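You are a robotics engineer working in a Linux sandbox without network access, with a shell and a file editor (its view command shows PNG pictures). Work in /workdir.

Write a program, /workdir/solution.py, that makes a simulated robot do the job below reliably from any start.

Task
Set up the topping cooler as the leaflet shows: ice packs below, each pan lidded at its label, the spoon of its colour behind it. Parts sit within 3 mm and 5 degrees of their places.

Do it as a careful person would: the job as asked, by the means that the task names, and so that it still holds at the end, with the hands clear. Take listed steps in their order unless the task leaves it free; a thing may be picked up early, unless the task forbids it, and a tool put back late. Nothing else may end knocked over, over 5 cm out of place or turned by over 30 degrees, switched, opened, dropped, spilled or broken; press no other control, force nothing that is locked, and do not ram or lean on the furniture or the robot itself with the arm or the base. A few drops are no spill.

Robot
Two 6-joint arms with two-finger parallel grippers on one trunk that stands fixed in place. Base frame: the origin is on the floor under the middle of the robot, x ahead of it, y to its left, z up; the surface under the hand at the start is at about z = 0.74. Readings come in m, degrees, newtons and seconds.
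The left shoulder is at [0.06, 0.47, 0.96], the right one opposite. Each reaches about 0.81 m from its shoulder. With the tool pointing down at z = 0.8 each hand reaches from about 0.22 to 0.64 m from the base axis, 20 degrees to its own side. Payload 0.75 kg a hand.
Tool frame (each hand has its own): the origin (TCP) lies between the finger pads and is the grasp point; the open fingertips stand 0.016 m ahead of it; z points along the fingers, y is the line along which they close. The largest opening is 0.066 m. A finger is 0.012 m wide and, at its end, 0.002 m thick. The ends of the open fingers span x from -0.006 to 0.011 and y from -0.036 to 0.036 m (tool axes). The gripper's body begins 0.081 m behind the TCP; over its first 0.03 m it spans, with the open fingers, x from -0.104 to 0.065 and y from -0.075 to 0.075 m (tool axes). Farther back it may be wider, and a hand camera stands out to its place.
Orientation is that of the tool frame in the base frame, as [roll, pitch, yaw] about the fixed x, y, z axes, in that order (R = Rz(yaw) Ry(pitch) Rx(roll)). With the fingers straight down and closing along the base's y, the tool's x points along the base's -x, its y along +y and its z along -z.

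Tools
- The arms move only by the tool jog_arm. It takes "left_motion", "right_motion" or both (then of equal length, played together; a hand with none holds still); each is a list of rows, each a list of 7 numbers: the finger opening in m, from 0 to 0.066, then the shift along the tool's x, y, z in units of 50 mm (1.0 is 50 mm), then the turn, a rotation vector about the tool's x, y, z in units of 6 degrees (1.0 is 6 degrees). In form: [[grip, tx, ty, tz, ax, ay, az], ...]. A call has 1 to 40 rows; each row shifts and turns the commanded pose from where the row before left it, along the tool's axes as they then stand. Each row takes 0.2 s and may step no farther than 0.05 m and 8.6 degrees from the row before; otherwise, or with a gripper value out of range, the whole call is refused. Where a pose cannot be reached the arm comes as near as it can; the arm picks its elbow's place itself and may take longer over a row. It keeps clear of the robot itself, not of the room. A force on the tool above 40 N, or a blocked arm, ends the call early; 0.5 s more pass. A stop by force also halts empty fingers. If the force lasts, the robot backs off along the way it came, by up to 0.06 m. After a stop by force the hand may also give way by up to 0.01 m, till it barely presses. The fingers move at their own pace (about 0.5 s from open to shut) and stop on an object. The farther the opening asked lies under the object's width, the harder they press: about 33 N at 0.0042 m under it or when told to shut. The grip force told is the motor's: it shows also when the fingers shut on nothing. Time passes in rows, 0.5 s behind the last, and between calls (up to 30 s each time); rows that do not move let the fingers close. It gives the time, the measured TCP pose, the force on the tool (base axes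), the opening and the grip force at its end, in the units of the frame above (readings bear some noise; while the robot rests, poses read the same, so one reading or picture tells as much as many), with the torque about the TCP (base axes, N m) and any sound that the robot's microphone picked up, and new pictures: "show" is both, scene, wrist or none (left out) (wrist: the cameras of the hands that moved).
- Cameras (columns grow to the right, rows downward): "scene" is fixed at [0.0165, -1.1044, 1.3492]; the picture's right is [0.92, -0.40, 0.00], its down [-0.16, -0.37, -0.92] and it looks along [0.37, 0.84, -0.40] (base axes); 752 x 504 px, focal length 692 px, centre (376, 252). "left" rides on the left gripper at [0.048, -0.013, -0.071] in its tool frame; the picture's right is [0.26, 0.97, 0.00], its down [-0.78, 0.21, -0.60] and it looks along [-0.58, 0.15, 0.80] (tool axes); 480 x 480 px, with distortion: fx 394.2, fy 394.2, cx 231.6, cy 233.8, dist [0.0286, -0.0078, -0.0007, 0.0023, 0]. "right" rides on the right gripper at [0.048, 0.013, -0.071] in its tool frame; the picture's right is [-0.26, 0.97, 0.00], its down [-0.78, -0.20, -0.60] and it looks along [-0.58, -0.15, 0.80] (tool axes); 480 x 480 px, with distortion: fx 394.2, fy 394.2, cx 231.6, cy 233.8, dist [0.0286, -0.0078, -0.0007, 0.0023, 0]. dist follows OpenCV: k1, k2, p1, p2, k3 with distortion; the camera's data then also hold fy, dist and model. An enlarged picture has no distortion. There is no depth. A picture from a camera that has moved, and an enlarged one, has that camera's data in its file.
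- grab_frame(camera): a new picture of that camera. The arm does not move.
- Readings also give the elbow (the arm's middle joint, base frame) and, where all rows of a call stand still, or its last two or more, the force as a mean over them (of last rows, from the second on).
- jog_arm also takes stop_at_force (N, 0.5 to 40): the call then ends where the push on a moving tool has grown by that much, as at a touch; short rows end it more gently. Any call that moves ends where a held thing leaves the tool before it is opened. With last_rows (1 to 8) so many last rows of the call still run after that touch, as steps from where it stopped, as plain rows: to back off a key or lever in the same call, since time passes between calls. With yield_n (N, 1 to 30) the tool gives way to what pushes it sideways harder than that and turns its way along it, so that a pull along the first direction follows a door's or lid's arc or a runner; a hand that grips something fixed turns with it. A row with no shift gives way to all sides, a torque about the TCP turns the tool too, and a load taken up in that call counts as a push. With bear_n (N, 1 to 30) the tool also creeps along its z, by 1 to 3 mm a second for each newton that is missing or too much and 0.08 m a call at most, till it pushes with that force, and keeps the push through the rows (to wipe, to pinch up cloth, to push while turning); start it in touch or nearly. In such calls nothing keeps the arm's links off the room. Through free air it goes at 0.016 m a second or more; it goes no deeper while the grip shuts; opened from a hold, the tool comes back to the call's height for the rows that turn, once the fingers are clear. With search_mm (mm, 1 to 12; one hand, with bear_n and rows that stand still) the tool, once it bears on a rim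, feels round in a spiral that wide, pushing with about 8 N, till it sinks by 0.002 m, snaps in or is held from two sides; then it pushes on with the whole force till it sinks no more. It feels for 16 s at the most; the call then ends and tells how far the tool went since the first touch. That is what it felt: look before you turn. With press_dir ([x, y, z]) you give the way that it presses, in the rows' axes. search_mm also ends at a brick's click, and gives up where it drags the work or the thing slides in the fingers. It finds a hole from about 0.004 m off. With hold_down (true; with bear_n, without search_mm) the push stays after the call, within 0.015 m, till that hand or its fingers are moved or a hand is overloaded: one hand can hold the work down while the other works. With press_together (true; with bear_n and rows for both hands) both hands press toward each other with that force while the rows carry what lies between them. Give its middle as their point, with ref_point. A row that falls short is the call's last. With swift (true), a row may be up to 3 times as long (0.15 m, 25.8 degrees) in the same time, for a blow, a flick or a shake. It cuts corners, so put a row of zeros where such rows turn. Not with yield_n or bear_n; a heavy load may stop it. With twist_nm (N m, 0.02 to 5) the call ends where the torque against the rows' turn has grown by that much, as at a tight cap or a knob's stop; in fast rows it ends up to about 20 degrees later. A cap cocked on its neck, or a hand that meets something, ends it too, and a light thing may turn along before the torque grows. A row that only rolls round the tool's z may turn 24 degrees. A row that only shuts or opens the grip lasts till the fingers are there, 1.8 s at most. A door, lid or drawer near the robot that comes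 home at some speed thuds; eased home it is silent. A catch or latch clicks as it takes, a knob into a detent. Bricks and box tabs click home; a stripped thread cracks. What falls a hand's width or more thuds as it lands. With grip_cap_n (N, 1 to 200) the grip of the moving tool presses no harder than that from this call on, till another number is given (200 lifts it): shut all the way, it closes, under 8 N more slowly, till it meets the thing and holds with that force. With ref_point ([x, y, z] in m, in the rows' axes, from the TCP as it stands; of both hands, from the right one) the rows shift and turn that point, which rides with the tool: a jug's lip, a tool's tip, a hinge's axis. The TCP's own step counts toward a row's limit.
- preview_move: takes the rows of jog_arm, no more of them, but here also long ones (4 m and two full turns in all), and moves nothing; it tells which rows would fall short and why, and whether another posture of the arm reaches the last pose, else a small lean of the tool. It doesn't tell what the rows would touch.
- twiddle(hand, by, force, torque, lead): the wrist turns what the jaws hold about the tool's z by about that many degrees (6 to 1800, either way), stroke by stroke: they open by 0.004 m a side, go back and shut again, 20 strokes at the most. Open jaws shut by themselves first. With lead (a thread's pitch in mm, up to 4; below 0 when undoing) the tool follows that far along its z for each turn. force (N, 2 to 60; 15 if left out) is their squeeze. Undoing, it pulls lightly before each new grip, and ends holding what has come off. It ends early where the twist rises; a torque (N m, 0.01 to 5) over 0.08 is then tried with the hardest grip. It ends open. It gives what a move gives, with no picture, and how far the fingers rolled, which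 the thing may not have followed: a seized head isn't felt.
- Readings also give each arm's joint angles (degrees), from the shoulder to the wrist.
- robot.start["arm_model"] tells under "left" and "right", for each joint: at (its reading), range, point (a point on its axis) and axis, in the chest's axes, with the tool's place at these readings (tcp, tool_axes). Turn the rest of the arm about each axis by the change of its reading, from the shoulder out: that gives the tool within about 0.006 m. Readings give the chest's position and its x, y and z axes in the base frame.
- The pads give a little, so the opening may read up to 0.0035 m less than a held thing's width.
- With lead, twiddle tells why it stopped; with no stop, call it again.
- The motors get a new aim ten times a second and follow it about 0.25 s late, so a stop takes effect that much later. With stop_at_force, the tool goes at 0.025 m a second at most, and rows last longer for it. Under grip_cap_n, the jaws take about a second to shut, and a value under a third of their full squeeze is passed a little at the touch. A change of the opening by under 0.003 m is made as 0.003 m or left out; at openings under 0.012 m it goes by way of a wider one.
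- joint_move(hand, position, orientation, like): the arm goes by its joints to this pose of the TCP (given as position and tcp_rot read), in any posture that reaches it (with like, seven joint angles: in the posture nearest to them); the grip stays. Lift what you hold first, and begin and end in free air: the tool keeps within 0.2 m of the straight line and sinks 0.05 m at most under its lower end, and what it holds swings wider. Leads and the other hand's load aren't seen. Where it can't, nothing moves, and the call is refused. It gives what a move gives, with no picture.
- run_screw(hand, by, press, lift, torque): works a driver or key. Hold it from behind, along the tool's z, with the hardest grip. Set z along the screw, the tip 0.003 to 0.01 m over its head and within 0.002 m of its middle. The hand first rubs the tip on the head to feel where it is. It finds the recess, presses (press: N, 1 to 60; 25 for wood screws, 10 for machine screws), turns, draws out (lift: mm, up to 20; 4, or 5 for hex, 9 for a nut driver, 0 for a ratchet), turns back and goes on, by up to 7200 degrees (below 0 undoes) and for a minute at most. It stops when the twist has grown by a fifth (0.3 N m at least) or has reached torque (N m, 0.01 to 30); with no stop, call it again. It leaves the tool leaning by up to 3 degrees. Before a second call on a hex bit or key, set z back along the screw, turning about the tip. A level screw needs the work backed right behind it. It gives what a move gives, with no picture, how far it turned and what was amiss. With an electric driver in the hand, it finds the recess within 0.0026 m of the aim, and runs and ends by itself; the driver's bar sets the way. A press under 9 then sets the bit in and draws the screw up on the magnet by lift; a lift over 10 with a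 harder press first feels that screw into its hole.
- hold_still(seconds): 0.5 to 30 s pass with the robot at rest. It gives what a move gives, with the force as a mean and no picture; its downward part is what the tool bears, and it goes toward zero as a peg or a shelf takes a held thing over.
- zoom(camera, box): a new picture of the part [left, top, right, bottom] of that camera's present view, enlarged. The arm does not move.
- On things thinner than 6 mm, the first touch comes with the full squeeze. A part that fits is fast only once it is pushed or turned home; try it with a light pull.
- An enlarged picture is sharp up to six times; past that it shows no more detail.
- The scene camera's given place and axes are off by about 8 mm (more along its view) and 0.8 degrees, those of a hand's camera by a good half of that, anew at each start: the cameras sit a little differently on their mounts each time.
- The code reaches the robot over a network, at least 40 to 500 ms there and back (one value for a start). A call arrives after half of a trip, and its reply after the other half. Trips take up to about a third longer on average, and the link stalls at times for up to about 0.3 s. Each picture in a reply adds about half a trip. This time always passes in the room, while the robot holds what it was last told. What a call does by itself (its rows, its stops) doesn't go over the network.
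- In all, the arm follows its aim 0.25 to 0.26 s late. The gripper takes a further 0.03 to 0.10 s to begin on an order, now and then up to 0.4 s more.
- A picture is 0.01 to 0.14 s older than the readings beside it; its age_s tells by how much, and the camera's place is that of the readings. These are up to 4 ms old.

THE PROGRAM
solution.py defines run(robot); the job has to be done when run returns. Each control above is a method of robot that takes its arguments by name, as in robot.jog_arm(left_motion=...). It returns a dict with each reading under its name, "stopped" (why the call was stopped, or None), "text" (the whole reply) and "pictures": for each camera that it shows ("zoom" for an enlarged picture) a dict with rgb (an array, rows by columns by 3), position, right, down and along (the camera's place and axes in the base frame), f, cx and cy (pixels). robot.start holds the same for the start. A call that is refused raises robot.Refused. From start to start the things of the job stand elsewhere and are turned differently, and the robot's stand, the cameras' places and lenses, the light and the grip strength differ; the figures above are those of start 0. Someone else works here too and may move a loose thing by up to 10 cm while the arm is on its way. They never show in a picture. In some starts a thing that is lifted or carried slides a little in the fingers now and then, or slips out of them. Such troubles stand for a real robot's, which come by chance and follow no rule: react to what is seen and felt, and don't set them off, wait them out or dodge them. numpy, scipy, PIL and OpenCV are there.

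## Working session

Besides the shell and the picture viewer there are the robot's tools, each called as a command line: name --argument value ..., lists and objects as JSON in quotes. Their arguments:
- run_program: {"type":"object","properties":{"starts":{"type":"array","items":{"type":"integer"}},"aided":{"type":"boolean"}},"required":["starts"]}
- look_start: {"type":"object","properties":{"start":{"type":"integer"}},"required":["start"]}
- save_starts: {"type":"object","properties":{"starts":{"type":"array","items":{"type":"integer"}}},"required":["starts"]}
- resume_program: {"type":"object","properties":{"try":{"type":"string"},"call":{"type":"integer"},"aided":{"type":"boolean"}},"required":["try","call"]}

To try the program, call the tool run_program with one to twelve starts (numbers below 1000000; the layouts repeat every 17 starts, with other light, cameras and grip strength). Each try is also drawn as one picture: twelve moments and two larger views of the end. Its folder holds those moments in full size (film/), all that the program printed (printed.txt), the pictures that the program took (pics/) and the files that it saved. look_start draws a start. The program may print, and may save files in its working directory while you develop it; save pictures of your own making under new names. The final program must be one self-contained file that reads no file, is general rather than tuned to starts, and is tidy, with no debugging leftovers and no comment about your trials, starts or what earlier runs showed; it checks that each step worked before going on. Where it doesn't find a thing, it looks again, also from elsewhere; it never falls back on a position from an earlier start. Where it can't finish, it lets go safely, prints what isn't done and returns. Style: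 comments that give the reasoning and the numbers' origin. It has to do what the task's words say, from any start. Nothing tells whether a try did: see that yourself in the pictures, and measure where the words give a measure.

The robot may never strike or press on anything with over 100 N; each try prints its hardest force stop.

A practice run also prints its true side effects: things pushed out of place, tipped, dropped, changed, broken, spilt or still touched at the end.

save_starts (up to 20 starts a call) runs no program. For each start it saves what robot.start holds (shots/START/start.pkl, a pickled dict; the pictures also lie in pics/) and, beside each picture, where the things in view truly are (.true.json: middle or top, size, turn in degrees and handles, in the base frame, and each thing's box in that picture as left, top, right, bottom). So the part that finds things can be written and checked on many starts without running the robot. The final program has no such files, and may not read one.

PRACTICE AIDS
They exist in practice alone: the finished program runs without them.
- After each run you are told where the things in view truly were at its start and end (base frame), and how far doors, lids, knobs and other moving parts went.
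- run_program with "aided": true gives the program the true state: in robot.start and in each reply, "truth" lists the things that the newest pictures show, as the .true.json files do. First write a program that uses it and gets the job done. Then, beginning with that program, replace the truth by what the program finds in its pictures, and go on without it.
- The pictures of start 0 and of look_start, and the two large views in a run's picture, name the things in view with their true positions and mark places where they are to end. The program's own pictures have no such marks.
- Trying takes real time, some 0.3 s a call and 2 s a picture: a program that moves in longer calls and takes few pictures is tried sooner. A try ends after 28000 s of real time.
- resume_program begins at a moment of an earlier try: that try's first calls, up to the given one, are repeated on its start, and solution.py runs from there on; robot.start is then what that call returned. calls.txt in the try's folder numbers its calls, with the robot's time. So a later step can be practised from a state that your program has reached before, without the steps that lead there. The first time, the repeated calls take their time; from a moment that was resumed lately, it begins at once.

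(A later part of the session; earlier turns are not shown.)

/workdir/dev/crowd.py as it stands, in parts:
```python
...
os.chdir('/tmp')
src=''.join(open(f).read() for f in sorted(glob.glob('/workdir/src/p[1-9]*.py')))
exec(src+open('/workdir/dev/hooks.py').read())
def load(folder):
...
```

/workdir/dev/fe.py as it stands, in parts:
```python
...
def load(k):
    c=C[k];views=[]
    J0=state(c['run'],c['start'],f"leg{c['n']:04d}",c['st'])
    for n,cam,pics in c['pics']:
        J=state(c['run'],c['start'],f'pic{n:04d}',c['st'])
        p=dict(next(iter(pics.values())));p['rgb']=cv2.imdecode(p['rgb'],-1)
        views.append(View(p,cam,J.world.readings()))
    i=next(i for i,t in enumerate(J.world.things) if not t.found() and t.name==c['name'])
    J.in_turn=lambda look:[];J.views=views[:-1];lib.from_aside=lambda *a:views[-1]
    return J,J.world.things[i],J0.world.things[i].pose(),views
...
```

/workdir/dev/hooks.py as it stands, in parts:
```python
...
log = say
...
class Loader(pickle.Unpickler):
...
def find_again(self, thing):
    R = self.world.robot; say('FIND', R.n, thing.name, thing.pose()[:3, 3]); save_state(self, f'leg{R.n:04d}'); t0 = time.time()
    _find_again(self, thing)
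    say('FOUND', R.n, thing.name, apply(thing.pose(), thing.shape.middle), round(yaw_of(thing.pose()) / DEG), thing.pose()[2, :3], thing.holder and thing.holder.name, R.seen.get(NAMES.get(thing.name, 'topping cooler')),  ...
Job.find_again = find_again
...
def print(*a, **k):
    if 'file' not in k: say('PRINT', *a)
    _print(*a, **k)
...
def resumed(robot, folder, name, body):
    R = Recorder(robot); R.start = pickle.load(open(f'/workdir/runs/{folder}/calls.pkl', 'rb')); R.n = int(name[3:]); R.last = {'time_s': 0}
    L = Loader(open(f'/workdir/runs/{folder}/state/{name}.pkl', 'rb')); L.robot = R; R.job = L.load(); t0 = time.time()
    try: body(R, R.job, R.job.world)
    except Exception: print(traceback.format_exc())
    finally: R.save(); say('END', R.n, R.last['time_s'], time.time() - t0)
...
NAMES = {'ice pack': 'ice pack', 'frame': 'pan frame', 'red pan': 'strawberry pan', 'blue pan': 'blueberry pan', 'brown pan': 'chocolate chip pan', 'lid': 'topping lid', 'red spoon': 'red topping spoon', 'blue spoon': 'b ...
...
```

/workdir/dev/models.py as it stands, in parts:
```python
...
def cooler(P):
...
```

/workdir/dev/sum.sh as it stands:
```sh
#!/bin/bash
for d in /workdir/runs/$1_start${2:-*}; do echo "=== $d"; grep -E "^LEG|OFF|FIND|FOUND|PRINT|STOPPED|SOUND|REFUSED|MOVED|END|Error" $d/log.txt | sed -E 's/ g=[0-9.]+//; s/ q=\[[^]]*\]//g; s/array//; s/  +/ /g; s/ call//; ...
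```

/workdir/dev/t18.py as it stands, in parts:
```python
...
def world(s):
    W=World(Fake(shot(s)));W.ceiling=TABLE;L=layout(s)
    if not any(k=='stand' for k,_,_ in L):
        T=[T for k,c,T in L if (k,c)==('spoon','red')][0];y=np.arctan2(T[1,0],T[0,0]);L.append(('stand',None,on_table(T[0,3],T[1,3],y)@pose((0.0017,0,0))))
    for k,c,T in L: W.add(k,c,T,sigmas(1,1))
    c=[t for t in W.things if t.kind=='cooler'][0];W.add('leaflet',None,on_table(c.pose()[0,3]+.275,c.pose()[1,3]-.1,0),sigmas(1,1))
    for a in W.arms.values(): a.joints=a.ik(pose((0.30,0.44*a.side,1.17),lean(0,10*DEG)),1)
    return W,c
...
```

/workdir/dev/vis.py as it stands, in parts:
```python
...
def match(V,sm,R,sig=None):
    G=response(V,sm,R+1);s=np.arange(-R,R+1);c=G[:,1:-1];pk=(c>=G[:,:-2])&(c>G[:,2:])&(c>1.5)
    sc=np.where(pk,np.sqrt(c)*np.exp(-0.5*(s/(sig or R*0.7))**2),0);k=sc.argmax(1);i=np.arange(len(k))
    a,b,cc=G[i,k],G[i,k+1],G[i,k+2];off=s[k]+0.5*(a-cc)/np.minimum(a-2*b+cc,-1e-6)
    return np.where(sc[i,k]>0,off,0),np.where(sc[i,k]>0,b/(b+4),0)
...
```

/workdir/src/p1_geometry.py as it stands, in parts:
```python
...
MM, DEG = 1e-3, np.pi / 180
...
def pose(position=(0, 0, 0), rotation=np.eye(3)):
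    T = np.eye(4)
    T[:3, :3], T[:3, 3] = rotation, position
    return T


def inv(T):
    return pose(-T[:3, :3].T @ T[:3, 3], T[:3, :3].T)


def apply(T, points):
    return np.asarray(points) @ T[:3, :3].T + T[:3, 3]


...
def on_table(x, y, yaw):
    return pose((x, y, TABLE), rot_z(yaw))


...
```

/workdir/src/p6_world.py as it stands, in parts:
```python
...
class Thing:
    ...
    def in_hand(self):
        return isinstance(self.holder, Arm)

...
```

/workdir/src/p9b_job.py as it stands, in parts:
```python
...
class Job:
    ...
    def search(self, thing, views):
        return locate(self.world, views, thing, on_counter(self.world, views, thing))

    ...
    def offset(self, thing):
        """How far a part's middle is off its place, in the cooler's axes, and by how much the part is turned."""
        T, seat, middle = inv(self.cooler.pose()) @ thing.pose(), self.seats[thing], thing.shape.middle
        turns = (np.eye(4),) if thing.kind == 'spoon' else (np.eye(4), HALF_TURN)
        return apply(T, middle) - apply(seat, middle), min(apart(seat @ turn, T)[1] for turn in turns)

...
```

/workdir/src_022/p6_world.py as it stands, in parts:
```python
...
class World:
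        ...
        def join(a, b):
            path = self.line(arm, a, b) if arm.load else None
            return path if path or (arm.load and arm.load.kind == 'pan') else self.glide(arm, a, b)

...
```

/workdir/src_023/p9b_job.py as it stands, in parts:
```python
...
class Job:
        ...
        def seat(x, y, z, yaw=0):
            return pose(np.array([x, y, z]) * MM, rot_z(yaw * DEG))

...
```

```bash
cd /workdir && cat > dev/place.py <<'EOF'
import re,glob,sys,numpy as np
for run in sys.argv[1:]:
    E={}; n=0; legs=0
    for f in sorted(glob.glob(f'/workdir/runs/{run}_start*/log.txt')):
        L=open(f).read().split('\n'); n+=1; fresh=False; hover=[]
        for l in L:
            if l.startswith('leg call') and '-> seat' in l: fresh=True
            if l.startswith('LEG call'): legs+=1
            m=re.match(r'  OFF \w+ (.*?) \[(.*?)\] ([\d.]+) TRUE',l)
            if m and fresh:
                fresh=False; v=np.array(m[2].split(),float); k=m[1].split()[-1]
                if k=='spoon': v[0]-=2.1
                E.setdefault(k,[]).append(np.hypot(*v[:2]))
    print(run,n,'tries, legs/try',round(legs/n,1),{k:(len(v),round(float(np.median(v)),1),round(float(np.percentile(v,90)),1),round(float(max(v)),1)) for k,v in E.items()})
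EOF
python3 dev/place.py 034 035 041 042; for s in 118 120 117 124 125; do echo "== $s"; grep -E "  OFF" runs/042_start$s/log.txt | tail -12 | sed -E 's/ +/ /g; s/array//; s/OFF (left|right)//; s/TRUE.*//' | tr '\n' ';'; echo; done; dev/sum.sh 042 124 140 | grep -B3 -A6 -E "PRINT" | head -60
```

```text
034 6 tries, legs/try 19.3 {'pack': (13, 1.2, 1.7, 2.0), 'frame': (6, 1.1, 1.3, 1.3), 'pan': (19, 0.6, 1.5, 2.6), 'lid': (22, 1.1, 2.5, 7.6), 'spoon': (18, 0.4, 0.8, 0.8)}
035 6 tries, legs/try 30.0 {'pack': (13, 1.3, 1.8, 2.6), 'frame': (5, 0.9, 1.4, 1.6), 'pan': (19, 1.6, 2.7, 2.9), 'lid': (14, 1.5, 2.7, 2.9), 'spoon': (3, 0.9, 1.1, 1.1)}
041 4 tries, legs/try 24.5 {'pack': (13, 1.1, 2.3, 2.9), 'frame': (4, 0.9, 1.6, 1.8), 'pan': (21, 1.0, 3.1, 3.4), 'lid': (15, 1.2, 3.1, 4.0), 'spoon': (14, 0.6, 1.3, 1.9)}
042 6 tries, legs/try 18.3 {'pack': (17, 1.8, 3.1, 3.4), 'frame': (6, 0.5, 1.3, 1.6), 'pan': (18, 0.7, 2.3, 3.0), 'lid': (18, 0.9, 1.7, 2.6), 'spoon': (19, 0.6, 1.4, 10.7)}
== 118
  ice pack [-1.2 -0.3 -0.2] 0.1 ;  ice pack [-1.1 -1.1 -0.1] 0.5 ;  frame [ 1.3 0.1 -0.2] 0.2 ;  brown pan [1.8 1.5 0.1] 0.2 ;  blue pan [ 0.2 -0.6 0.2] 0.2 ;  red pan [0.7 0.3 0. ] 0.8 ;  lid [ 1.6 1.2 -0.5] 0.6 ;  lid [ 0.7 0.3 -0.6] 0.2 ;  lid [ 0.9 -0.2 -0.3] 0.7 ;  brown spoon [ 2.5 -1.1 -0.1] 3.5 ;  blue spoon [ 2.2 0.1 -0.2] 2.6 ;  red spoon [2.1 1. 0.2] 2.9 ;
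== 120
  ice pack [-1.1 -2.1 -0.7] 0.3 ;  ice pack [-1.3 -1.6 -0.4] 0.6 ;  frame [ 0.7 0.2 -0.2] 0.1 ;  brown pan [ 0.2 -0.5 0.1] 0.2 ;  blue pan [ 1.1 -0.2 0.3] 0.2 ;  red pan [1.5 0.7 0. ] 0.7 ;  lid [ 0.9 -0.4 -0.6] 0.3 ;  lid [ 0.5 -0.5 -0.4] 0.3 ;  lid [ 1.3 0.4 -0.5] 0.5 ;  brown spoon [ 2.3 -0.4 -0.1] 3.1 ;  blue spoon [ 2.3 1. -0.3] 2.5 ;  red spoon [2.5 1.1 0.1] 3.8 ;
== 117
  ice pack [-1.4 1. -0.4] 0.3 ;  ice pack [ 0.6 -0.6 -0.5] 0.2 ;  frame [ 0.4 0.2 -0.2] 0.2 ;  brown pan [-0.3 1.5 -0.1] 0.1 ;  blue pan [0.2 1.1 0.1] 0.3 ;  red pan [-0.5 0.1 0.2] 0.3 ;  lid [-0.2 2. -0.7] 0.3 ;  lid [-0.4 1.2 -0.6] 0.2 ;  lid [-0. -0.3 -0.6] 0.4 ;  brown spoon [ 2. -0.4 0.1] 2.2 ;  blue spoon [ 1.8 -0.3 -0.3] 2.5 ;  red spoon [ 1.9 0.6 -0.1] 2.9 ;
== 124
  ice pack [-1.7 1.1 -0.2] 0.4 ;  ice pack [-0.7 -2. -0.3] 0.4 ;  frame [ 0.2 1. -0.4] 0.3 ;  brown pan [0.5 0.9 0.1] 0.1 ;  blue pan [-0.1 0.5 0.4] 0.2 ;  red pan [-0.8 0.1 0.2] 0.4 ;  lid [ 0.1 0.5 -0.6] 0.2 ;  lid [-0.6 0.4 -0.5] 0.1 ;  lid [-0.7 -0.5 -0.5] 0.4 ;  brown spoon [2.3 0.7 0. ] 3.1 ;  blue spoon [ 2.2 -0.7 0.3] 2.8 ;  red spoon [2.3 0.1 0.4] 2.7 ;
== 125
  ice pack [-0.1 -1.4 -0.3] 0.5 ;  ice pack [-0.4 -1.3 -0. ] 0.2 ;  frame [ 0.1 -0.2 -0.2] 0.1 ;  brown pan [-0.6 -1.1 0.1] 0.2 ;  blue pan [-1.2 -0.4 0.2] 0.3 ;  red pan [ 0.1 -0.7 0. ] 0.2 ;  lid [-0.3 -1.3 -0.6] 0.3 ;  lid [-0.9 -0.2 -0.4] 0.4 ;  lid [-0.3 -0.2 -0.4] 0.3 ;  brown spoon [ 2.2 -0.9 -0.2] 3.3 ;  blue spoon [ 2.1 -0.2 -0.2] 2.6 ;  red spoon [ 2.1 -0.1 -0.4] 2.5 ;
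 OFF left blue pan [0.7 0.8 0.3] 0.4 TRUE (([ 0.8, -0.1, 0. ]), 0.0, 0)
LEG 379 t=698 red pan right at [ 0.504 -0.32] c=0.3 10F -> spot [0.3 0.] c=0.3 10F (0s)
STOPPED 393 time_s: 725.5
PRINT the red pan has slipped out of the fingers; trying again
FIND 396 red pan [ 0.449 -0.233]
FOUND 432 red pan [ 0.476 -0.256] -166 [0.001 0.978 0.206] None [([0.47, -0.243,], -76.0, 78)] 107s
LEG 432 t=857 red pan right at [ 0.482 -0.285] c=0.5 32F -> spot [0.379 0.2] c=3.7 61 (7s)
LEG 454 t=921 red pan left at [0.327 0.014] c=1.0 19 -> spot [0.4 0.3] c=2.0 60F (8s)
LEG 458 t=943 red pan left at [0.329 0.007] c=1.0 19 -> spot [0.4 0.3] c=2.0 60F (7s)
PRINT the red pan is not where it was; trying again
FIND 462 red pan [0.329 0.007]
FOUND 498 red pan [ 0.301 -0.002] -150 [-0.977 0.003 0.212] None [([0.291, 0.007,], -60.0, 78)] 96s
LEG 498 t=1080 red pan right at [0.326 0.012] c=0.9 18 -> spot [ 0.35 -0.06] c=2.0 60F (5s)
STOPPED 511 time_s: 1124.8
SOUND 511 heard: thud
PRINT the red pan has slipped out of the fingers; trying again
FIND 515 red pan [ 0.305 -0.043 0.878]
FOUND 552 red pan [0.274 0.106] 83 [-0.002 0.008 1. ] None [([0.264, 0.113,], -6.0, 0)] 89s
LEG 552 t=1254 red pan left at [0.274 0.106] c=0.4 0 -> seat [0.538 0.199] c=0.4 0F (1s)
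 OFF left red pan [ 0.6 -0.1 0.1] 0.4 TRUE (([-0.5, -0.3, 0. ]), 0.0, 0)
LEG 586 t=1320 lid right at [ 0.612 -0.096] c=0.8 30F -> spot [0.3 0.06] c=0.5 30F (1s)
LEG 614 t=1379 lid left at [0.3 0.06] c=0.3 20F -> seat [0.512 0.043 0.831] c=0.3 20F (1s)
```

```bash
cd /workdir && for s in 103 117 118 120 124 125; do echo "== $s"; awk '/frame/ && /^LEG/{exit} /^leg call.*ice pack.*seat/{split($0,a,"-> seat"); print "   ",$3,substr(a[2],1,200)} /  OFF.*ice pack/{print}' runs/042_start$s/log.txt | sed -E 's/ +/ /g; s/array//' | cut -c1-130; done; echo; awk '/^leg call.*ice pack.*seat/{c++} c==1{print} /  OFF.*ice pack/{exit}' runs/042_start103/log.txt | grep -v picture | cut -c1-170
```

```text
== 103
 87 [ 0.502 -0.095 0.752] c=0.3 tilt=19F q=[ 34 51 66 20 54 112] (2s)
 OFF right ice pack [-2. -2.1 -0.1] 0.1 TRUE (([-1.1, -2.7, 0. ]), 0.0, 0)
 130 [ 0.501 -0.096 0.752] c=0.3 tilt=9F q=[ 37 55 57 8 64 122] (2s)
 OFF right ice pack [-0.8 2. -0.1] 0.1 TRUE (([1., 1., 0.]), 1.0, 0)
 165 [0.498 0.02 0.752] c=0.5 tilt=20F q=[ -41 60 49 -17 59 -125] (1s)
 OFF left ice pack [ 0.2 0.5 -0.1] 0.4 TRUE (([0., 1., 0.]), 0.0, 0)
== 117
 61 [0.527 0.059 0.753] c=0.4 tilt=30F q=[ -33 57 57 -32 53 -106] (3s)
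 OFF left ice pack [-1. 1.1 -0.4] 0.1 TRUE (([-1., 1., 0.]), 0.0, 0)
 104 [0.528 0.176 0.753] c=0.3 tilt=9F q=[ -29 49 68 -10 59 -114] (1s)
 OFF left ice pack [ 0.8 -0.1 -0.4] 0.4 TRUE (([1., 0., 0.]), 0.0, 0)
== 118
 68 [ 0.527 -0.09 0.752] c=1.6 tilt=30 q=[ 30 53 64 34 52 -78] (3s)
 OFF right ice pack [-0.7 -2.1 -0.1] 0.3 TRUE (([ 0., -3., 0.]), 0.0, 0)
 113 [ 0.527 -0.091 0.753] c=0.3 tilt=19F q=[ 33 56 57 18 59 115] (2s)
 OFF right ice pack [-1.5 -0.3 -0.1] 0.0 TRUE (([-1., -1., 0.]), 0.0, 0)
 153 [0.527 0.025 0.753] c=1.2 tilt=30F q=[ -37 64 43 -28 58 -115] (1s)
 OFF left ice pack [-1.1 -0.7 -0.1] 0.5 TRUE (([-1., -1., 0.]), 0.0, 0)
== 120
 62 [ 0.531 -0.078 0.752] c=0.4 tilt=19F q=[ 34 59 50 18 62 115] (2s)
 OFF right ice pack [-0.8 -2.5 -0.6] 0.8 TRUE (([-1., -3., 0.]), 0.0, 0)
 100 [ 0.531 -0.078 0.753] c=1.0 tilt=17F q=[ 34 59 50 16 63 116] (1s)
 OFF right ice pack [-0.7 -3.3 -0.6] 1.6 TRUE (([-1., -4., 0.]), 0.0, 0)
 151 [ 0.531 -0.078 0.752] c=1.3 tilt=18F q=[ 34 59 50 -163 -63 -65] (2s)
 OFF right ice pack [ 0.2 -3.4 -0.6] 1.7 TRUE (([ 0., -4., 0.]), 0.0, 0)
 189 [ 0.531 -0.079 0.752] c=0.4 tilt=29F q=[ 32 57 56 31 55 105] (1s)
 OFF right ice pack [-1. -1.7 -0.6] 0.4 TRUE (([-2., -3., 0.]), 0.0, 0)
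 218 [0.528 0.037 0.752] c=0.8 tilt=20F q=[ -36 62 45 -18 62 -121] (1s)
 OFF left ice pack [-1.4 -1.4 -0.2] 0.5 TRUE (([-2., -2., 0.]), 0.0, 0)
== 124
 111 [0.515 0.063 0.753] c=0.6 tilt=20F q=[ -35 60 48 -20 65 -109] (2s)
 OFF left ice pack [-1.3 1.2 -0.1] 0.3 TRUE (([-1.3, 0.9, 0. ]), 0.0, 0)
 155 [0.535 0.178 0.753] c=0.3 tilt=10F q=[ -28 52 63 -11 63 -104] (2s)
 OFF left ice pack [-0.5 -1.5 -0.1] 0.4 TRUE (([-1. , -1.7, 0. ]), 0.0, 0)
== 125
 86 [ 0.508 -0.021 0.753] c=2.2 tilt=30 q=[-40 63 44 -28 55 63] (2s)
 OFF left ice pack [-0.1 -1.2 -0.2] 0.4 TRUE (([ 0., -1., 0.]), 0.0, 0)
 120 [0.508 0.095 0.753] c=0.3 tilt=10F q=[ -37 55 56 -9 63 -123] (1s)
 OFF left ice pack [-0.1 -1. -0. ] 0.4 TRUE (([ 1., -1., 0.]), -1.0, 0)

leg call 87 t=238 ice pack right g=0.0 at [0.358 0.104 0.771] c=0.0 tilt=20F q=[  66   59   46  -11   57 -147] -> seat [ 0.502 -0.095  0.752] c=0.3 tilt=19F q=[ 34  51  6
      move 89 right 71 [ 34.  45.  64.  18.  62. 115.] [ 0.2 -0.3  0.8 -0.2 -0.7  0.7]
    see cooler True s530:0.69 r88:0.70 r88:0.70 s530:0.69 s530:0.69 r88:0.70 r88:0.70 s531:0.69 s530:0.69 r88:0.70 r88:0.70 s533:0.69 [-0.   0.1  0.  -0.   0.   0. ]
    see ice pack True r95:0.67 s43:0.28 s43:0.31 r92:0.61 r94:0.66 s42:0.34 s41:0.39 r93:0.54 r94:0.66 s42:0.34 s41:0.50 r93:0.50 [ 0.4  0.   0.3 -0.  -0.8 -0.2]
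      settle 93 [14.8  2.7  1.3] [ 0.3  0.2 -0.8  0.   0.4  0.4]
      settle 94 [13.9  0.9] [ 0.3  0.2 -0.6  0.   0.2  0.4]
    see cooler True s452:0.67 r69:0.15 r68:0.16 s452:0.67 s452:0.67 r67:0.15 r67:0.15 s452:0.67 s452:0.67 r67:0.15 r68:0.15 s452:0.67 [ 0.  0.  0.  0. -0. -0.]
    see ice pack True r94:0.62 s- s- r94:0.62 r92:0.62 s- s- r92:0.62 r92:0.62 s- s- r92:0.62 [-0.1  0.   0.1  0.   0.5  0. ]
      settle 96 [0.9] [ 0.3  0.2 -0.6  0.   0.2  0.4]
      settle 97 [4.7 1.2] [ 0.3  0.1 -0.5 -0.1  0.2  0.6]
      settle 102 [1.2 1.2 1.6 1.2 1.7 1.1] [ 0.4  0.2 -0.7 -0.   0.3  0.6]
    see cooler True s415:0.67 r63:0.30 r63:0.32 s415:0.67 s415:0.67 r45:0.46 r46:0.47 s415:0.67 s415:0.67 r45:0.46 r46:0.47 s417:0.66 [-0.1 -0.3  0.1 -0.   0.  -0. ]
    see ice pack True r94:0.63 s- s- r94:0.63 r92:0.63 s- s- r92:0.63 r92:0.63 s- s- r92:0.63 [0.1 0.  0.  0.  0.2 0. ]
      settle 104 [2.8] [ 0.4  0.2 -0.7 -0.   0.3  0.6]
      settle 108 [2.8 1.5 1.3 1.2 1. ] [ 0.5  0.4 -0.8 -0.   0.2  0.6]
    see cooler True s412:0.67 r60:0.32 r56:0.45 s412:0.67 s412:0.67 r55:0.45 r56:0.45 s412:0.67 s412:0.67 r55:0.45 r56:0.45 s412:0.67 [-0.  0. -0.  0.  0.  0.]
    see ice pack True r94:0.60 s- s- r94:0.60 r92:0.61 s- s- r92:0.61 r92:0.61 s- s- r92:0.61 [ 0.1  0.   0.  -0.   0.2  0.1]
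      settle 110 [0.5] [ 0.5  0.4 -0.8 -0.   0.2  0.6]
      move 114 right 10 [ 37.  42.  43.  17.  70. 145.] [-0.3  0.8 -0.6  0.3 -0.2 -0.2]
    see cooler True s587:0.71 r361:0.64 r361:0.63 s588:0.71 s587:0.71 r361:0.64 r362:0.64 s587:0.72 [ 0.3  0.6 -0.3  0.  -0.   0. ]
    see ice pack True s- r46:0.53 r46:0.53 s- s- r46:0.50 r46:0.50 s- s- r46:0.67 r46:0.67 s- [-1.7  2.  -0.1  0.  -0.   0.1]
  OFF right ice pack [-2.  -2.1 -0.1] 0.1 TRUE (array([-1.1, -2.7,  0. ]), 0.0, 0)
```

```bash
cd /workdir && dev/sum.sh 042 120 150 | grep -A40 -m1 "spoon" | head -40
```

```text
LEG 644 t=1046 brown spoon left at [0.4 0.344] c=2.2 65F -> spot [0.35 0.265] c=1.4 20 (4s)
LEG 665 t=1094 brown spoon right at [0.35 0.265] c=1.5 40F -> seat [ 0.621 -0.097] c=2.8 48 (0s)
 OFF right brown spoon [ 2.3 -0.4 0.2] 2.3 TRUE (([ 1.1, -1. , 0. ]), 0.0, 3)
LEG 707 t=1154 blue spoon left at [0.488 0.322] c=2.6 65F -> spot [0.3 0.265] c=1.4 20 (3s)
LEG 729 t=1200 blue spoon right at [0.433 0.177] c=2.2 30 -> seat [ 0.619 -0.018] c=5.1 58F (0s)
 OFF right blue spoon [ 2. -10.7 -1.6] 10.8 TRUE (([ 1.1, -10. , -2. ]), 0.0, 12)
LEG 787 t=1279 blue spoon right at [ 0.618 -0.017] c=3.4 58 -> seat [ 0.62 -0.018] c=7.7 58 (0s)
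 OFF right blue spoon [ 1.9 0.2 -0.2] 4.0 TRUE (([1.1, 0. , 0. ]), 3.0, 2)
LEG 833 t=1330 red spoon left at [0.443 0.333] c=2.3 55F -> seat [0.618 0.061] c=3.4 58F (0s)
 OFF left red spoon [2.5 1.3 0.3] 3.0 TRUE (([2.1, 1. , 0. ]), 0.0, 3)
LEG 874 t=1393 red spoon left at [0.617 0.062] c=1.8 47F -> seat [0.618 0.061] c=1.8 48F (0s)
 OFF left red spoon [ 2.2 0.8 -1.8] 2.9 TRUE (([2.1, 0. , 0. ]), 0.0, 3)
 OFF right ice pack [-1.1 -2.1 -0.7] 0.3 TRUE (([-1., -3., 0.]), 0.0, 0)
 OFF right ice pack [-1.3 -1.6 -0.4] 0.6 TRUE (([-2., -2., 0.]), 0.0, 0)
 OFF right frame [ 0.4 0.2 -0.1] 0.1 TRUE (([0., 0., 0.]), 0.0, 0)
 OFF right brown pan [-0.1 -0.6 0.1] 0.3 TRUE (([-1., -1., 0.]), 0.0, 0)
 OFF right blue pan [0.4 0.9 0.3] 0.2 TRUE (([0., 1., 0.]), 0.0, 0)
 OFF right red pan [1.2 0.6 0.1] 0.6 TRUE (([1., 0., 0.]), 0.0, 0)
 OFF right lid [ 0.6 -0.5 -0.6] 0.3 TRUE (([ 0., -1., 0.]), 0.0, 0)
 OFF right lid [ 0. 1.5 -0.4] 0.2 TRUE (([0., 1., 0.]), 0.0, 0)
 OFF right lid [ 1. 0.3 -0.4] 0.7 TRUE (([1., 0., 0.]), 0.0, 0)
 OFF right brown spoon [ 2.2 -0.6 0. ] 2.7 TRUE (([ 2.1, -1. , 0. ]), 0.0, 3)
 OFF right blue spoon [ 2. 0.2 -0.3] 4.5 TRUE (([1.1, 0. , 0. ]), 3.0, 2)
 OFF right red spoon [ 2.5 1.2 -1.3] 3.2 TRUE (([2.1, 0. , 0. ]), 0.0, 3)
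LEG 933 t=1471 blue spoon right at [ 0.619 -0.019] c=3.8 58F -> seat [ 0.62 -0.018] c=4.7 58F (0s)
 OFF right blue spoon [ 2.1 0.9 -0.4] 2.5 TRUE (([1.1, 1. , 0. ]), 0.0, 3)
 OFF right ice pack [-1.1 -2.1 -0.7] 0.3 TRUE (([-1., -3., 0.]), 0.0, 0)
 OFF right ice pack [-1.3 -1.6 -0.4] 0.6 TRUE (([-2., -2., 0.]), 0.0, 0)
 OFF right frame [ 0.5 0.2 -0.1] 0.1 TRUE (([0., 0., 0.]), 0.0, 0)
 OFF right brown pan [ 0.1 -0.5 0.1] 0.3 TRUE (([ 0., -1., 0.]), 0.0, 0)
 OFF right blue pan [1.5 1.1 0.3] 0.2 TRUE (([1., 1., 0.]), 0.0, 0)
 OFF right red pan [1.4 0.6 0.1] 0.6 TRUE (([1., 0., 0.]), 0.0, 0)
 OFF right lid [ 0.8 -0.5 -0.6] 0.3 TRUE (([ 0., -1., 0.]), 0.0, 0)
 OFF right lid [ 2.1 1.8 -0.4] 0.2 TRUE (([2., 2., 0.]), 0.0, 0)
 OFF right lid [ 1.2 0.2 -0.4] 0.7 TRUE (([1., 0., 0.]), 0.0, 0)
 OFF right brown spoon [ 2.2 -0.5 -0.1] 2.9 TRUE (([ 2.1, -1. , 0. ]), 0.0, 3)
 OFF right blue spoon [ 2.2 0.9 -0.3] 2.6 TRUE (([1.1, 1. , 0. ]), 0.0, 3)
 OFF right red spoon [ 2.5 1.2 -0.3] 3.5 TRUE (([2.1, 1. , 0. ]), 0.0, 3)
LEG 992 t=1540 lid right at [ 0.532 -0.018 0.83 ] c=0.8 40F -> seat [ 0.531 -0.02 0.83 ] c=0.7 40F (1s)
 OFF right lid [ 0.3 -0.8 -0.3] 0.3 TRUE (([ 0., -1., 0.]), 0.0, 0)
```

```bash
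cd /workdir && cat > dev/ice1.py <<'EOF'
import sys, glob, os, time, types, re
os.chdir('/tmp')
src=''.join(open(f).read() for f in sorted(glob.glob('/workdir/src/p[1-9]*.py')))
exec(src+open('/workdir/dev/hooks.py').read())
np.set_printoptions(precision=1,suppress=True,linewidth=200)
def load(folder,name):
    L=Loader(open(f'/workdir/runs/{folder}/state/{name}.pkl','rb')); L.robot=types.SimpleNamespace(); return L.load()
def calls(folder,upto):
    f=open(f'/workdir/runs/{folder}/calls.pkl','rb'); start=pickle.load(f); out=[None]
    while len(out)<=upto:
        try: out.append(pickle.load(f))
        except EOFError: break
    return start,out
KIND=os.environ.get('KIND','ice pack')
for folder in sys.argv[1:]:
    L=open(f'/workdir/runs/{folder}/log.txt').read().split('\n'); cases=[]; pics=None
    for l in L:
        if l.startswith('leg call') and KIND in l and '-> seat' in l: pics=[]
        elif pics is not None and l.startswith('   picture'): pics.append((int(l.split()[1]),l.split()[2]))
        elif pics is not None and l.startswith('  OFF') and KIND in l: cases.append((pics,l)); pics=None
        elif l.startswith(('LEG','PRINT')): pics=None
    if not cases: continue
    start,cs=calls(folder,cases[-1][0][-1][0]+2)
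    for pics,l in cases:
        rows=[]
        for n,cam in pics:
            job=load(folder,f'pic{n:04d}'); w=job.world
            t=[t for t in w.things if t.in_hand()]
            if t: name=t[0].name; idx=w.things.index(t[0]); arm=t[0].holder.name; grip=t[0].estimate.value; hover=(n,job)
        n,job=hover; thing=job.world.things[idx]; seat=job.seats[thing]
        def truth(ns):
            c=p=None
            for k in ns:
                for t in cs[k][2].get('truth') or []:
                    if t['name']=='topping cooler' and c is None: c=t
            if c is None: return np.full(3,np.nan),None
            C=on_table(*c['centre'][:2],(c['yaw']+90)*DEG); want=apply(C@seat,thing.shape.middle)
            ts=[t for k in ns for t in cs[k][2].get('truth') or [] if t['name']==NAMES[name]]
            t=min(ts,key=lambda t:np.linalg.norm(t['centre']-want))
            return C[:3,:3].T@(t['centre']-want)/MM,t['tilt']
        d,a=job.offset(thing); T=inv(job.cooler.pose())@thing.pose()
        th,tilt=truth([n,n-1]); ta,_=truth([k for k,c in pics if k>n])
        m=re.search(r'\[(.*?)\]',l)
        print(folder[:3],folder.split('start')[1],arm[0],'seat',round(seat[1,3]*1000),'| hover bel',d/MM,'tilt',round(np.arccos(min(T[2,2],1))/DEG,1),'true',th,tilt,'| after true',ta,'meas',np.array(m[1].split(),float),flush=True)
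EOF
python3 dev/ice1.py 042_start{103,117,118,120,124,125} 041_start{103,117,118,120} > dev/o1.txt 2>&1 & python3 dev/ice1.py 034_start{20,24,27,28,34,35} 035_start{36,38,40,42,43,46} > dev/o2.txt 2>&1; wait; cat dev/o1.txt dev/o2.txt | sort -k3,3 -k5,5n | sed -E 's/ +/ /g'
```

```text
034 28 l seat -58 | hover bel [-0.1 0.7 2.6] tilt 0.7 true [-1. 1. 3.] 0 | after true [0. 2. 0.] meas [-0.2 1.5 -0.3]
034 34 l seat -58 | hover bel [ 0.1 -0.1 1. ] tilt 0.1 true [0.4 1.4 1. ] 1 | after true [-0.5 1. 0. ] meas [-0.6 -0.3 -2.1]
034 34 l seat -58 | hover bel [ 0.8 -0.1 1.8] tilt 0.6 true [ 1.5 -1.4 2. ] 1 | after true [ 1.5 -1.4 0. ] meas [ 0.2 -2. -1.6]
035 36 l seat -58 | hover bel [-1.2 -0.1 2.4] tilt 0.1 true [-2. 1.8 0. ] 1 | after true [-1. 1.7 0. ] meas [-1.2 1.1 -1. ]
035 38 l seat -58 | hover bel [-0.2 -0.3 1.1] tilt 0.7 true [-1. 0. 2.] 1 | after true [0. 0. 0.] meas [-0.1 -0.1 -0.4]
035 40 l seat -58 | hover bel [ 0. -0.1 2.5] tilt 0.3 true [-0. 0.7 3. ] 1 | after true [-0. 0.7 0. ] meas [ 0.3 0.9 -0.2]
035 42 l seat -58 | hover bel [-0. 0.2 2.4] tilt 0.4 true [-1. 1. 3.] 1 | after true [-2. 1. 0.] meas [-1.5 1. -0.5]
035 46 l seat -58 | hover bel [-0.4 -0.6 1.9] tilt 0.7 true [-1. 1. 1.] 1 | after true [-1. 1. 0.] meas [-1.3 0.3 -2.4]
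041 117 l seat -58 | hover bel [ 0.1 -0.8 1.9] tilt 0.8 true [-1. 1. 1.] 1 | after true [0. 0. 0.] meas [-0.5 0.4 -0.4]
042 117 l seat -58 | hover bel [ 0.1 -0.5 2.7] tilt 0.4 true [-1. 1. 1.] 1 | after true [-1. 1. 0.] meas [-1. 1.1 -0.4]
042 124 l seat -58 | hover bel [-0.2 0.7 2.2] tilt 0.4 true [-1.3 0.9 2. ] 1 | after true [-1.3 0.9 0. ] meas [-1.3 1.2 -0.1]
042 125 l seat -58 | hover bel [0. 0.1 0.5] tilt 0.3 true [ 0. -1. 1.] 1 | after true [ 0. -1. 0.] meas [-0.1 -1.2 -0.2]
034 20 l seat 58 | hover bel [-0.5 -0.1 3.5] tilt 3.5 true [0.1 0.7 4. ] 3 | after true [-1.8 0. 0. ] meas [-1.5 0.8 -0.1]
034 24 l seat 58 | hover bel [ 0.4 -0.6 1.4] tilt 0.4 true [ 0.4 -1. 2. ] 0 | after true [ 0.4 -1. 0. ] meas [ 0.1 -1.3 -0.2]
034 27 l seat 58 | hover bel [0.9 0.3 2.4] tilt 0.4 true [ 1. -0. 3.] 1 | after true [-1. -1. 0.] meas [-1. -0.7 -0.3]
034 28 l seat 58 | hover bel [-0.5 -0.1 2. ] tilt 0.7 true [0. 1. 2.] 1 | after true [1. 1. 0.] meas [-0.2 0.7 -0.1]
034 34 l seat 58 | hover bel [0.7 0.3 1.9] tilt 0.4 true [-0.3 -1.3 2. ] 0 | after true [-0.3 -1.3 0. ] meas [ 0.5 -1.4 -0. ]
034 35 l seat 58 | hover bel [0.6 0.3 1.7] tilt 0.2 true [1. 1. 2.] 0 | after true [0. 1. 0.] meas [-0.5 0.4 -0.2]
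035 38 l seat 58 | hover bel [-1.2 -0.3 2.2] tilt 0.0 true [ 0. -1. 2.] 1 | after true [0. 0. 0.] meas [-0.1 0. -0.3]
035 40 l seat 58 | hover bel [-0.1 0.6 1.6] tilt 0.4 true [-0. 0.8 2. ] 1 | after true [-1. 0.7 0. ] meas [-1.5 0.1 -1.2]
035 40 l seat 58 | hover bel [0.4 0. 2.6] tilt 0.1 true [ 1. -0.2 3. ] 0 | after true [-1. -1.3 0. ] meas [-2.3 -1.2 -0.4]
035 42 l seat 58 | hover bel [0.3 0. 1.9] tilt 0.5 true [ 0. -1. 3.] 0 | after true [-1. 0. 0.] meas [-0.3 0.4 -0.3]
035 43 l seat 58 | hover bel [-0.8 0. 2. ] tilt 0.1 true [-1. -0.3 2. ] 0 | after true [-0. -0.2 0. ] meas [-0.4 0.8 -0.1]
035 46 l seat 58 | hover bel [0.7 0. 1.6] tilt 0.4 true [0. 0. 2.] 1 | after true [ 0. -1. 0.] meas [ 0.1 -0.5 -0.1]
041 103 l seat 58 | hover bel [-2.7 -5. 5.9] tilt 0.4 true [ 0. -0. 5.] 0 | after true [ 0. -0. 0.] meas [-0.5 -0.4 -0.1]
041 117 l seat 58 | hover bel [ 0.1 -0.4 2.8] tilt 0.4 true [ 0. -1. 3.] 1 | after true [0. 0. 0.] meas [-0.5 0.6 -0.3]
041 118 l seat 58 | hover bel [-0.6 -0.1 1.3] tilt 0.4 true [-1. -1. 2.] 1 | after true [-1. -1. 0.] meas [-0.9 -1. -0. ]
041 120 l seat 58 | hover bel [0.4 0.6 2.5] tilt 0.9 true [ 0. -0. 3.] 1 | after true [ 0. -0. 0.] meas [ 0.4 0.1 -0.3]
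042 103 l seat 58 | hover bel [ 0.1 -0.2 1.1] tilt 0.6 true [ 0. -0. 1.] 0 | after true [0. 1. 0.] meas [ 0.2 0.5 -0.1]
042 117 l seat 58 | hover bel [ 0.4 -0.5 2.1] tilt 0.2 true [ 0. -1. 3.] 0 | after true [1. 0. 0.] meas [ 0.8 -0.1 -0.4]
042 118 l seat 58 | hover bel [-0.4 0.1 1.3] tilt 1.0 true [-1. -1. 1.] 2 | after true [-1. -1. 0.] meas [-1.1 -0.7 -0.1]
042 120 l seat 58 | hover bel [ 0.4 -0.3 2.1] tilt 0.3 true [-1. -2. 3.] 0 | after true [-2. -2. 0.] meas [-1.4 -1.4 -0.2]
042 124 l seat 58 | hover bel [ 0.1 -0.3 2.3] tilt 0.3 true [-0. -1.5 4. ] 0 | after true [-1. -1.7 0. ] meas [-0.5 -1.5 -0.1]
042 125 l seat 58 | hover bel [0.1 0. 1.5] tilt 0.5 true [ 1. -1. 2.] 1 | after true [ 1. -1. 0.] meas [-0.1 -1. -0. ]
034 20 r seat -58 | hover bel [-0.2 -1.6 0.2] tilt 0.5 true [-2.2 -2.6 0. ] 0 | after true [-2.2 -2.6 0. ] meas [-1.1 -1.1 -0.1]
034 24 r seat -58 | hover bel [-1. -0.6 4.3] tilt 7.7 true [-0.5 -0.2 5. ] 7 | after true [-0.5 -0.2 0. ] meas [-1. 0.2 -0.3]
034 27 r seat -58 | hover bel [-0.2 0.4 3.6] tilt 0.5 true [-1. 0. 3.] 0 | after true [0. 0. 0.] meas [-0.9 0.2 -0.3]
034 35 r seat -58 | hover bel [-0.6 -0.8 0.6] tilt 0.2 true [-1. -1. 2.] 1 | after true [-1. 0. 0.] meas [-0.8 -0.1 -0.3]
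035 43 r seat -58 | hover bel [-0.4 -2. -0. ] tilt 0.6 true [-1. -1.3 1. ] 1 | after true [-1. -1.3 0. ] meas [-1.7 -0.6 -0.1]
041 103 r seat -58 | hover bel [-0.1 0.3 0.7] tilt 0.5 true [-1. 0. 2.] 1 | after true [-1. 0. 0.] meas [-1.3 0.6 -0. ]
041 118 r seat -58 | hover bel [-0.3 -0.6 0.7] tilt 0.4 true [ 0. -2. 1.] 0 | after true [ 0. -2. 0.] meas [-0.6 -1.7 -0.1]
041 120 r seat -58 | hover bel [-0. -0.2 2.7] tilt 0.3 true [-2. -4. 5.] 1 | after true [ 0. -4. 0.] meas [ 0.7 -2.8 -0.6]
041 120 r seat -58 | hover bel [-0.1 0.6 1.7] tilt 0.2 true [-1. 0. 2.] 0 | after true [-1. 0. 0.] meas [-0.8 0.8 -0.4]
041 120 r seat -58 | hover bel [-0.1 -0.3 1.2] tilt 0.9 true [-2. -4. 4.] 2 | after true [ 0. -3. 0.] meas [ 0.7 -2.3 -0.5]
041 120 r seat -58 | hover bel [0.3 0.1 2.9] tilt 0.6 true [-1. -3. 6.] 1 | after true [ 0. -3. 0.] meas [ 0.1 -2.1 -0.7]
042 103 r seat -58 | hover bel [-0.2 -0.5 1.7] tilt 0.2 true [-2.1 -2.7 5. ] 1 | after true [-1.1 -2.7 0. ] meas [-2. -2.1 -0.1]
042 103 r seat -58 | hover bel [-0.5 0.4 3.4] tilt 0.1 true [0. 0. 4.] 1 | after true [1. 1. 0.] meas [-0.8 2. -0.1]
042 118 r seat -58 | hover bel [ 0.6 -0.5 1.4] tilt 0.4 true [-1. -1. 1.] 1 | after true [-1. -1. 0.] meas [-1.5 -0.3 -0.1]
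042 118 r seat -58 | hover bel [-0.1 -0. 1.2] tilt 0.2 true [ 0. -2. 2.] 0 | after true [ 0. -3. 0.] meas [-0.7 -2.1 -0.1]
042 120 r seat -58 | hover bel [ 0.1 -0.5 0.5] tilt 0.2 true [-1. -4. 4.] 0 | after true [-1. -3. 0.] meas [-0.8 -2.5 -0.6]
042 120 r seat -58 | hover bel [-0.5 0.2 1.6] tilt 0.2 true [-1. -4. 2.] 1 | after true [-1. -4. 0.] meas [-0.7 -3.3 -0.6]
042 120 r seat -58 | hover bel [-0.5 -0.6 1.5] tilt 0.1 true [-2. -4. 4.] 1 | after true [ 0. -4. 0.] meas [ 0.2 -3.4 -0.6]
042 120 r seat -58 | hover bel [-0.5 -0.6 1.7] tilt 0.1 true [-2. -2. 1.] 0 | after true [-2. -3. 0.] meas [-1. -1.7 -0.6]
```

```bash
cd /workdir && awk '/^LEG call.*ice pack/{c++} c==1{print} /  OFF.*ice pack/{exit}' runs/042_start120/log.txt | grep -vE "settle|move|see cooler" | cut -c1-170; python3 - <<'EOF'
import cv2,numpy as np,glob,re
L=open('/workdir/runs/042_start120/log.txt').read().split('\n'); pics=[]; on=False
for l in L:
    if l.startswith('LEG call') and 'ice pack' in l: on=True
    if on and l.startswith('   picture') and 'right' in l: pics.append(int(l.split()[1]))
    if on and l.startswith('  OFF'): break
print(pics)
ims=[cv2.resize(cv2.imread(f'/workdir/runs/042_start120/ov/{n:04d}.jpg'),None,fx=1.4,fy=1.4,interpolation=cv2.INTER_CUBIC) for n in (pics[3],pics[-2])]
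cv2.imwrite('/workdir/dev/m1.png',np.hstack(ims))
EOF
grep -n "def draw_ice" -A22 src/p2_shapes.py || grep -n "ice" src/p2_shapes.py
```

```text
LEG call 50 t=116 ice pack right g=0.0 at [0.359 0.101 0.74 ] c=0.6 tilt=20F q=[  65   62   47  -11   54 -148] -> seat [ 0.531 -0.078  0.752] c=0.4 tilt=20F q=[ 34  59  5
   picture 53 right
    see ice pack True r98:0.84 [ 0.4  1.  -0.3 -0.   0.  -0.5]
   picture 56 right
    see ice pack True r104:0.84 [ 0.1  0.1  0.  -0.   0.  -0. ]
   picture 59 right
    see ice pack True r118:0.81 [-0.5 -0.2 -0.3 -0.  -0.   0.1]
   picture 62 right
    see ice pack True r93:0.84 [ 1.3  0.3  0.3  0.2 -1.1 -0. ]
leg call 62 t=180 ice pack right g=0.0 at [0.359 0.105 0.773] c=0.0 tilt=21F q=[  66   59   45  -11   57 -147] -> seat [ 0.531 -0.078  0.752] c=0.4 tilt=19F q=[ 34  59  5
   picture 65 right
   picture 66 scene
    see ice pack True r94:0.72 s46:0.12 s45:0.21 r94:0.72 r93:0.72 s43:0.37 s43:0.36 r93:0.72 r93:0.72 s43:0.37 s44:0.40 r93:0.69 [ 0.8 -0.   0.4 -0.   0.4  0.1]
   picture 69 right
   picture 70 scene
    see ice pack True r92:0.68 s- [-0.1 -0.   0.1  0.   0.3  0. ]
   picture 73 right
   picture 74 scene
    see ice pack True r92:0.64 s- s- r92:0.64 r92:0.64 s- s- r92:0.64 r92:0.64 s- s- r92:0.64 [-0.1 -0.  -0.1 -0.   0.1  0. ]
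   picture 77 right
   picture 78 scene
    see ice pack True r92:0.64 s- s- r92:0.64 r92:0.64 s- s- r92:0.64 r93:0.64 s- s- r93:0.64 [ 0.1  0.   0.1 -0.   0.   0. ]
   picture 84 right
   picture 85 scene
    see ice pack True s18:0.61 r47:0.70 r47:0.70 s18:0.21 s17:0.61 r47:0.70 r47:0.70 s17:0.61 s18:0.62 r47:0.70 r47:0.70 s17:0.61 [-2.6  0.9 -0.6  0.   0.2  0.6]
  OFF right ice pack [-0.8 -2.5 -0.6] 0.8 TRUE (array([-1., -3.,  0.]), 0.0, 0)
[53, 56, 59, 62, 65, 69, 73, 77, 84]
103:def draw_ice():
104-    s = Shape(roundness=2)
105-    s.ring(0, 0, 48.5, 23, 16, cut=2, radius=4, tint=CYAN)
106-    s.ring(0, 0, 48.5, 23, 4, up=-1, cut=2, radius=4, tint=CYAN)
107-    s.posts(0, 0, 52.5, 27, 4, 16, radius=5, tint=CYAN)
108-    s.box(0, 0, 52.5, 27, 0, 20)
109-    return s.done()
110-
111-
112-def draw_frame():
113-    s = Shape()
114-    s.ring(0, 0, 120, 65, 12, show='both')
115-    s.ring(0, 0, 120, 65, 0, up=-1)
116-    s.posts(0, 0, 120, 65, 1, 11)
117-    for x in (-PITCH, 0, PITCH):
118-        s.ring(x, 0, 25.4, 51.4, 12, out=-1, show='both')
119-        s.ring(x, 0, 25.4, 51.4, 0, up=-1, out=-1)
120-    for k in (-1, 1):
121-        s.box(0, k * 58.2, 120, 6.8, 0, 12)
122-        s.box(k * 112.2, 0, 7.8, 65, 0, 12)
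123-        s.box(k * PITCH / 2, 0, 14.1, 65, 0, 12)
124-    return s.done()
125-
```

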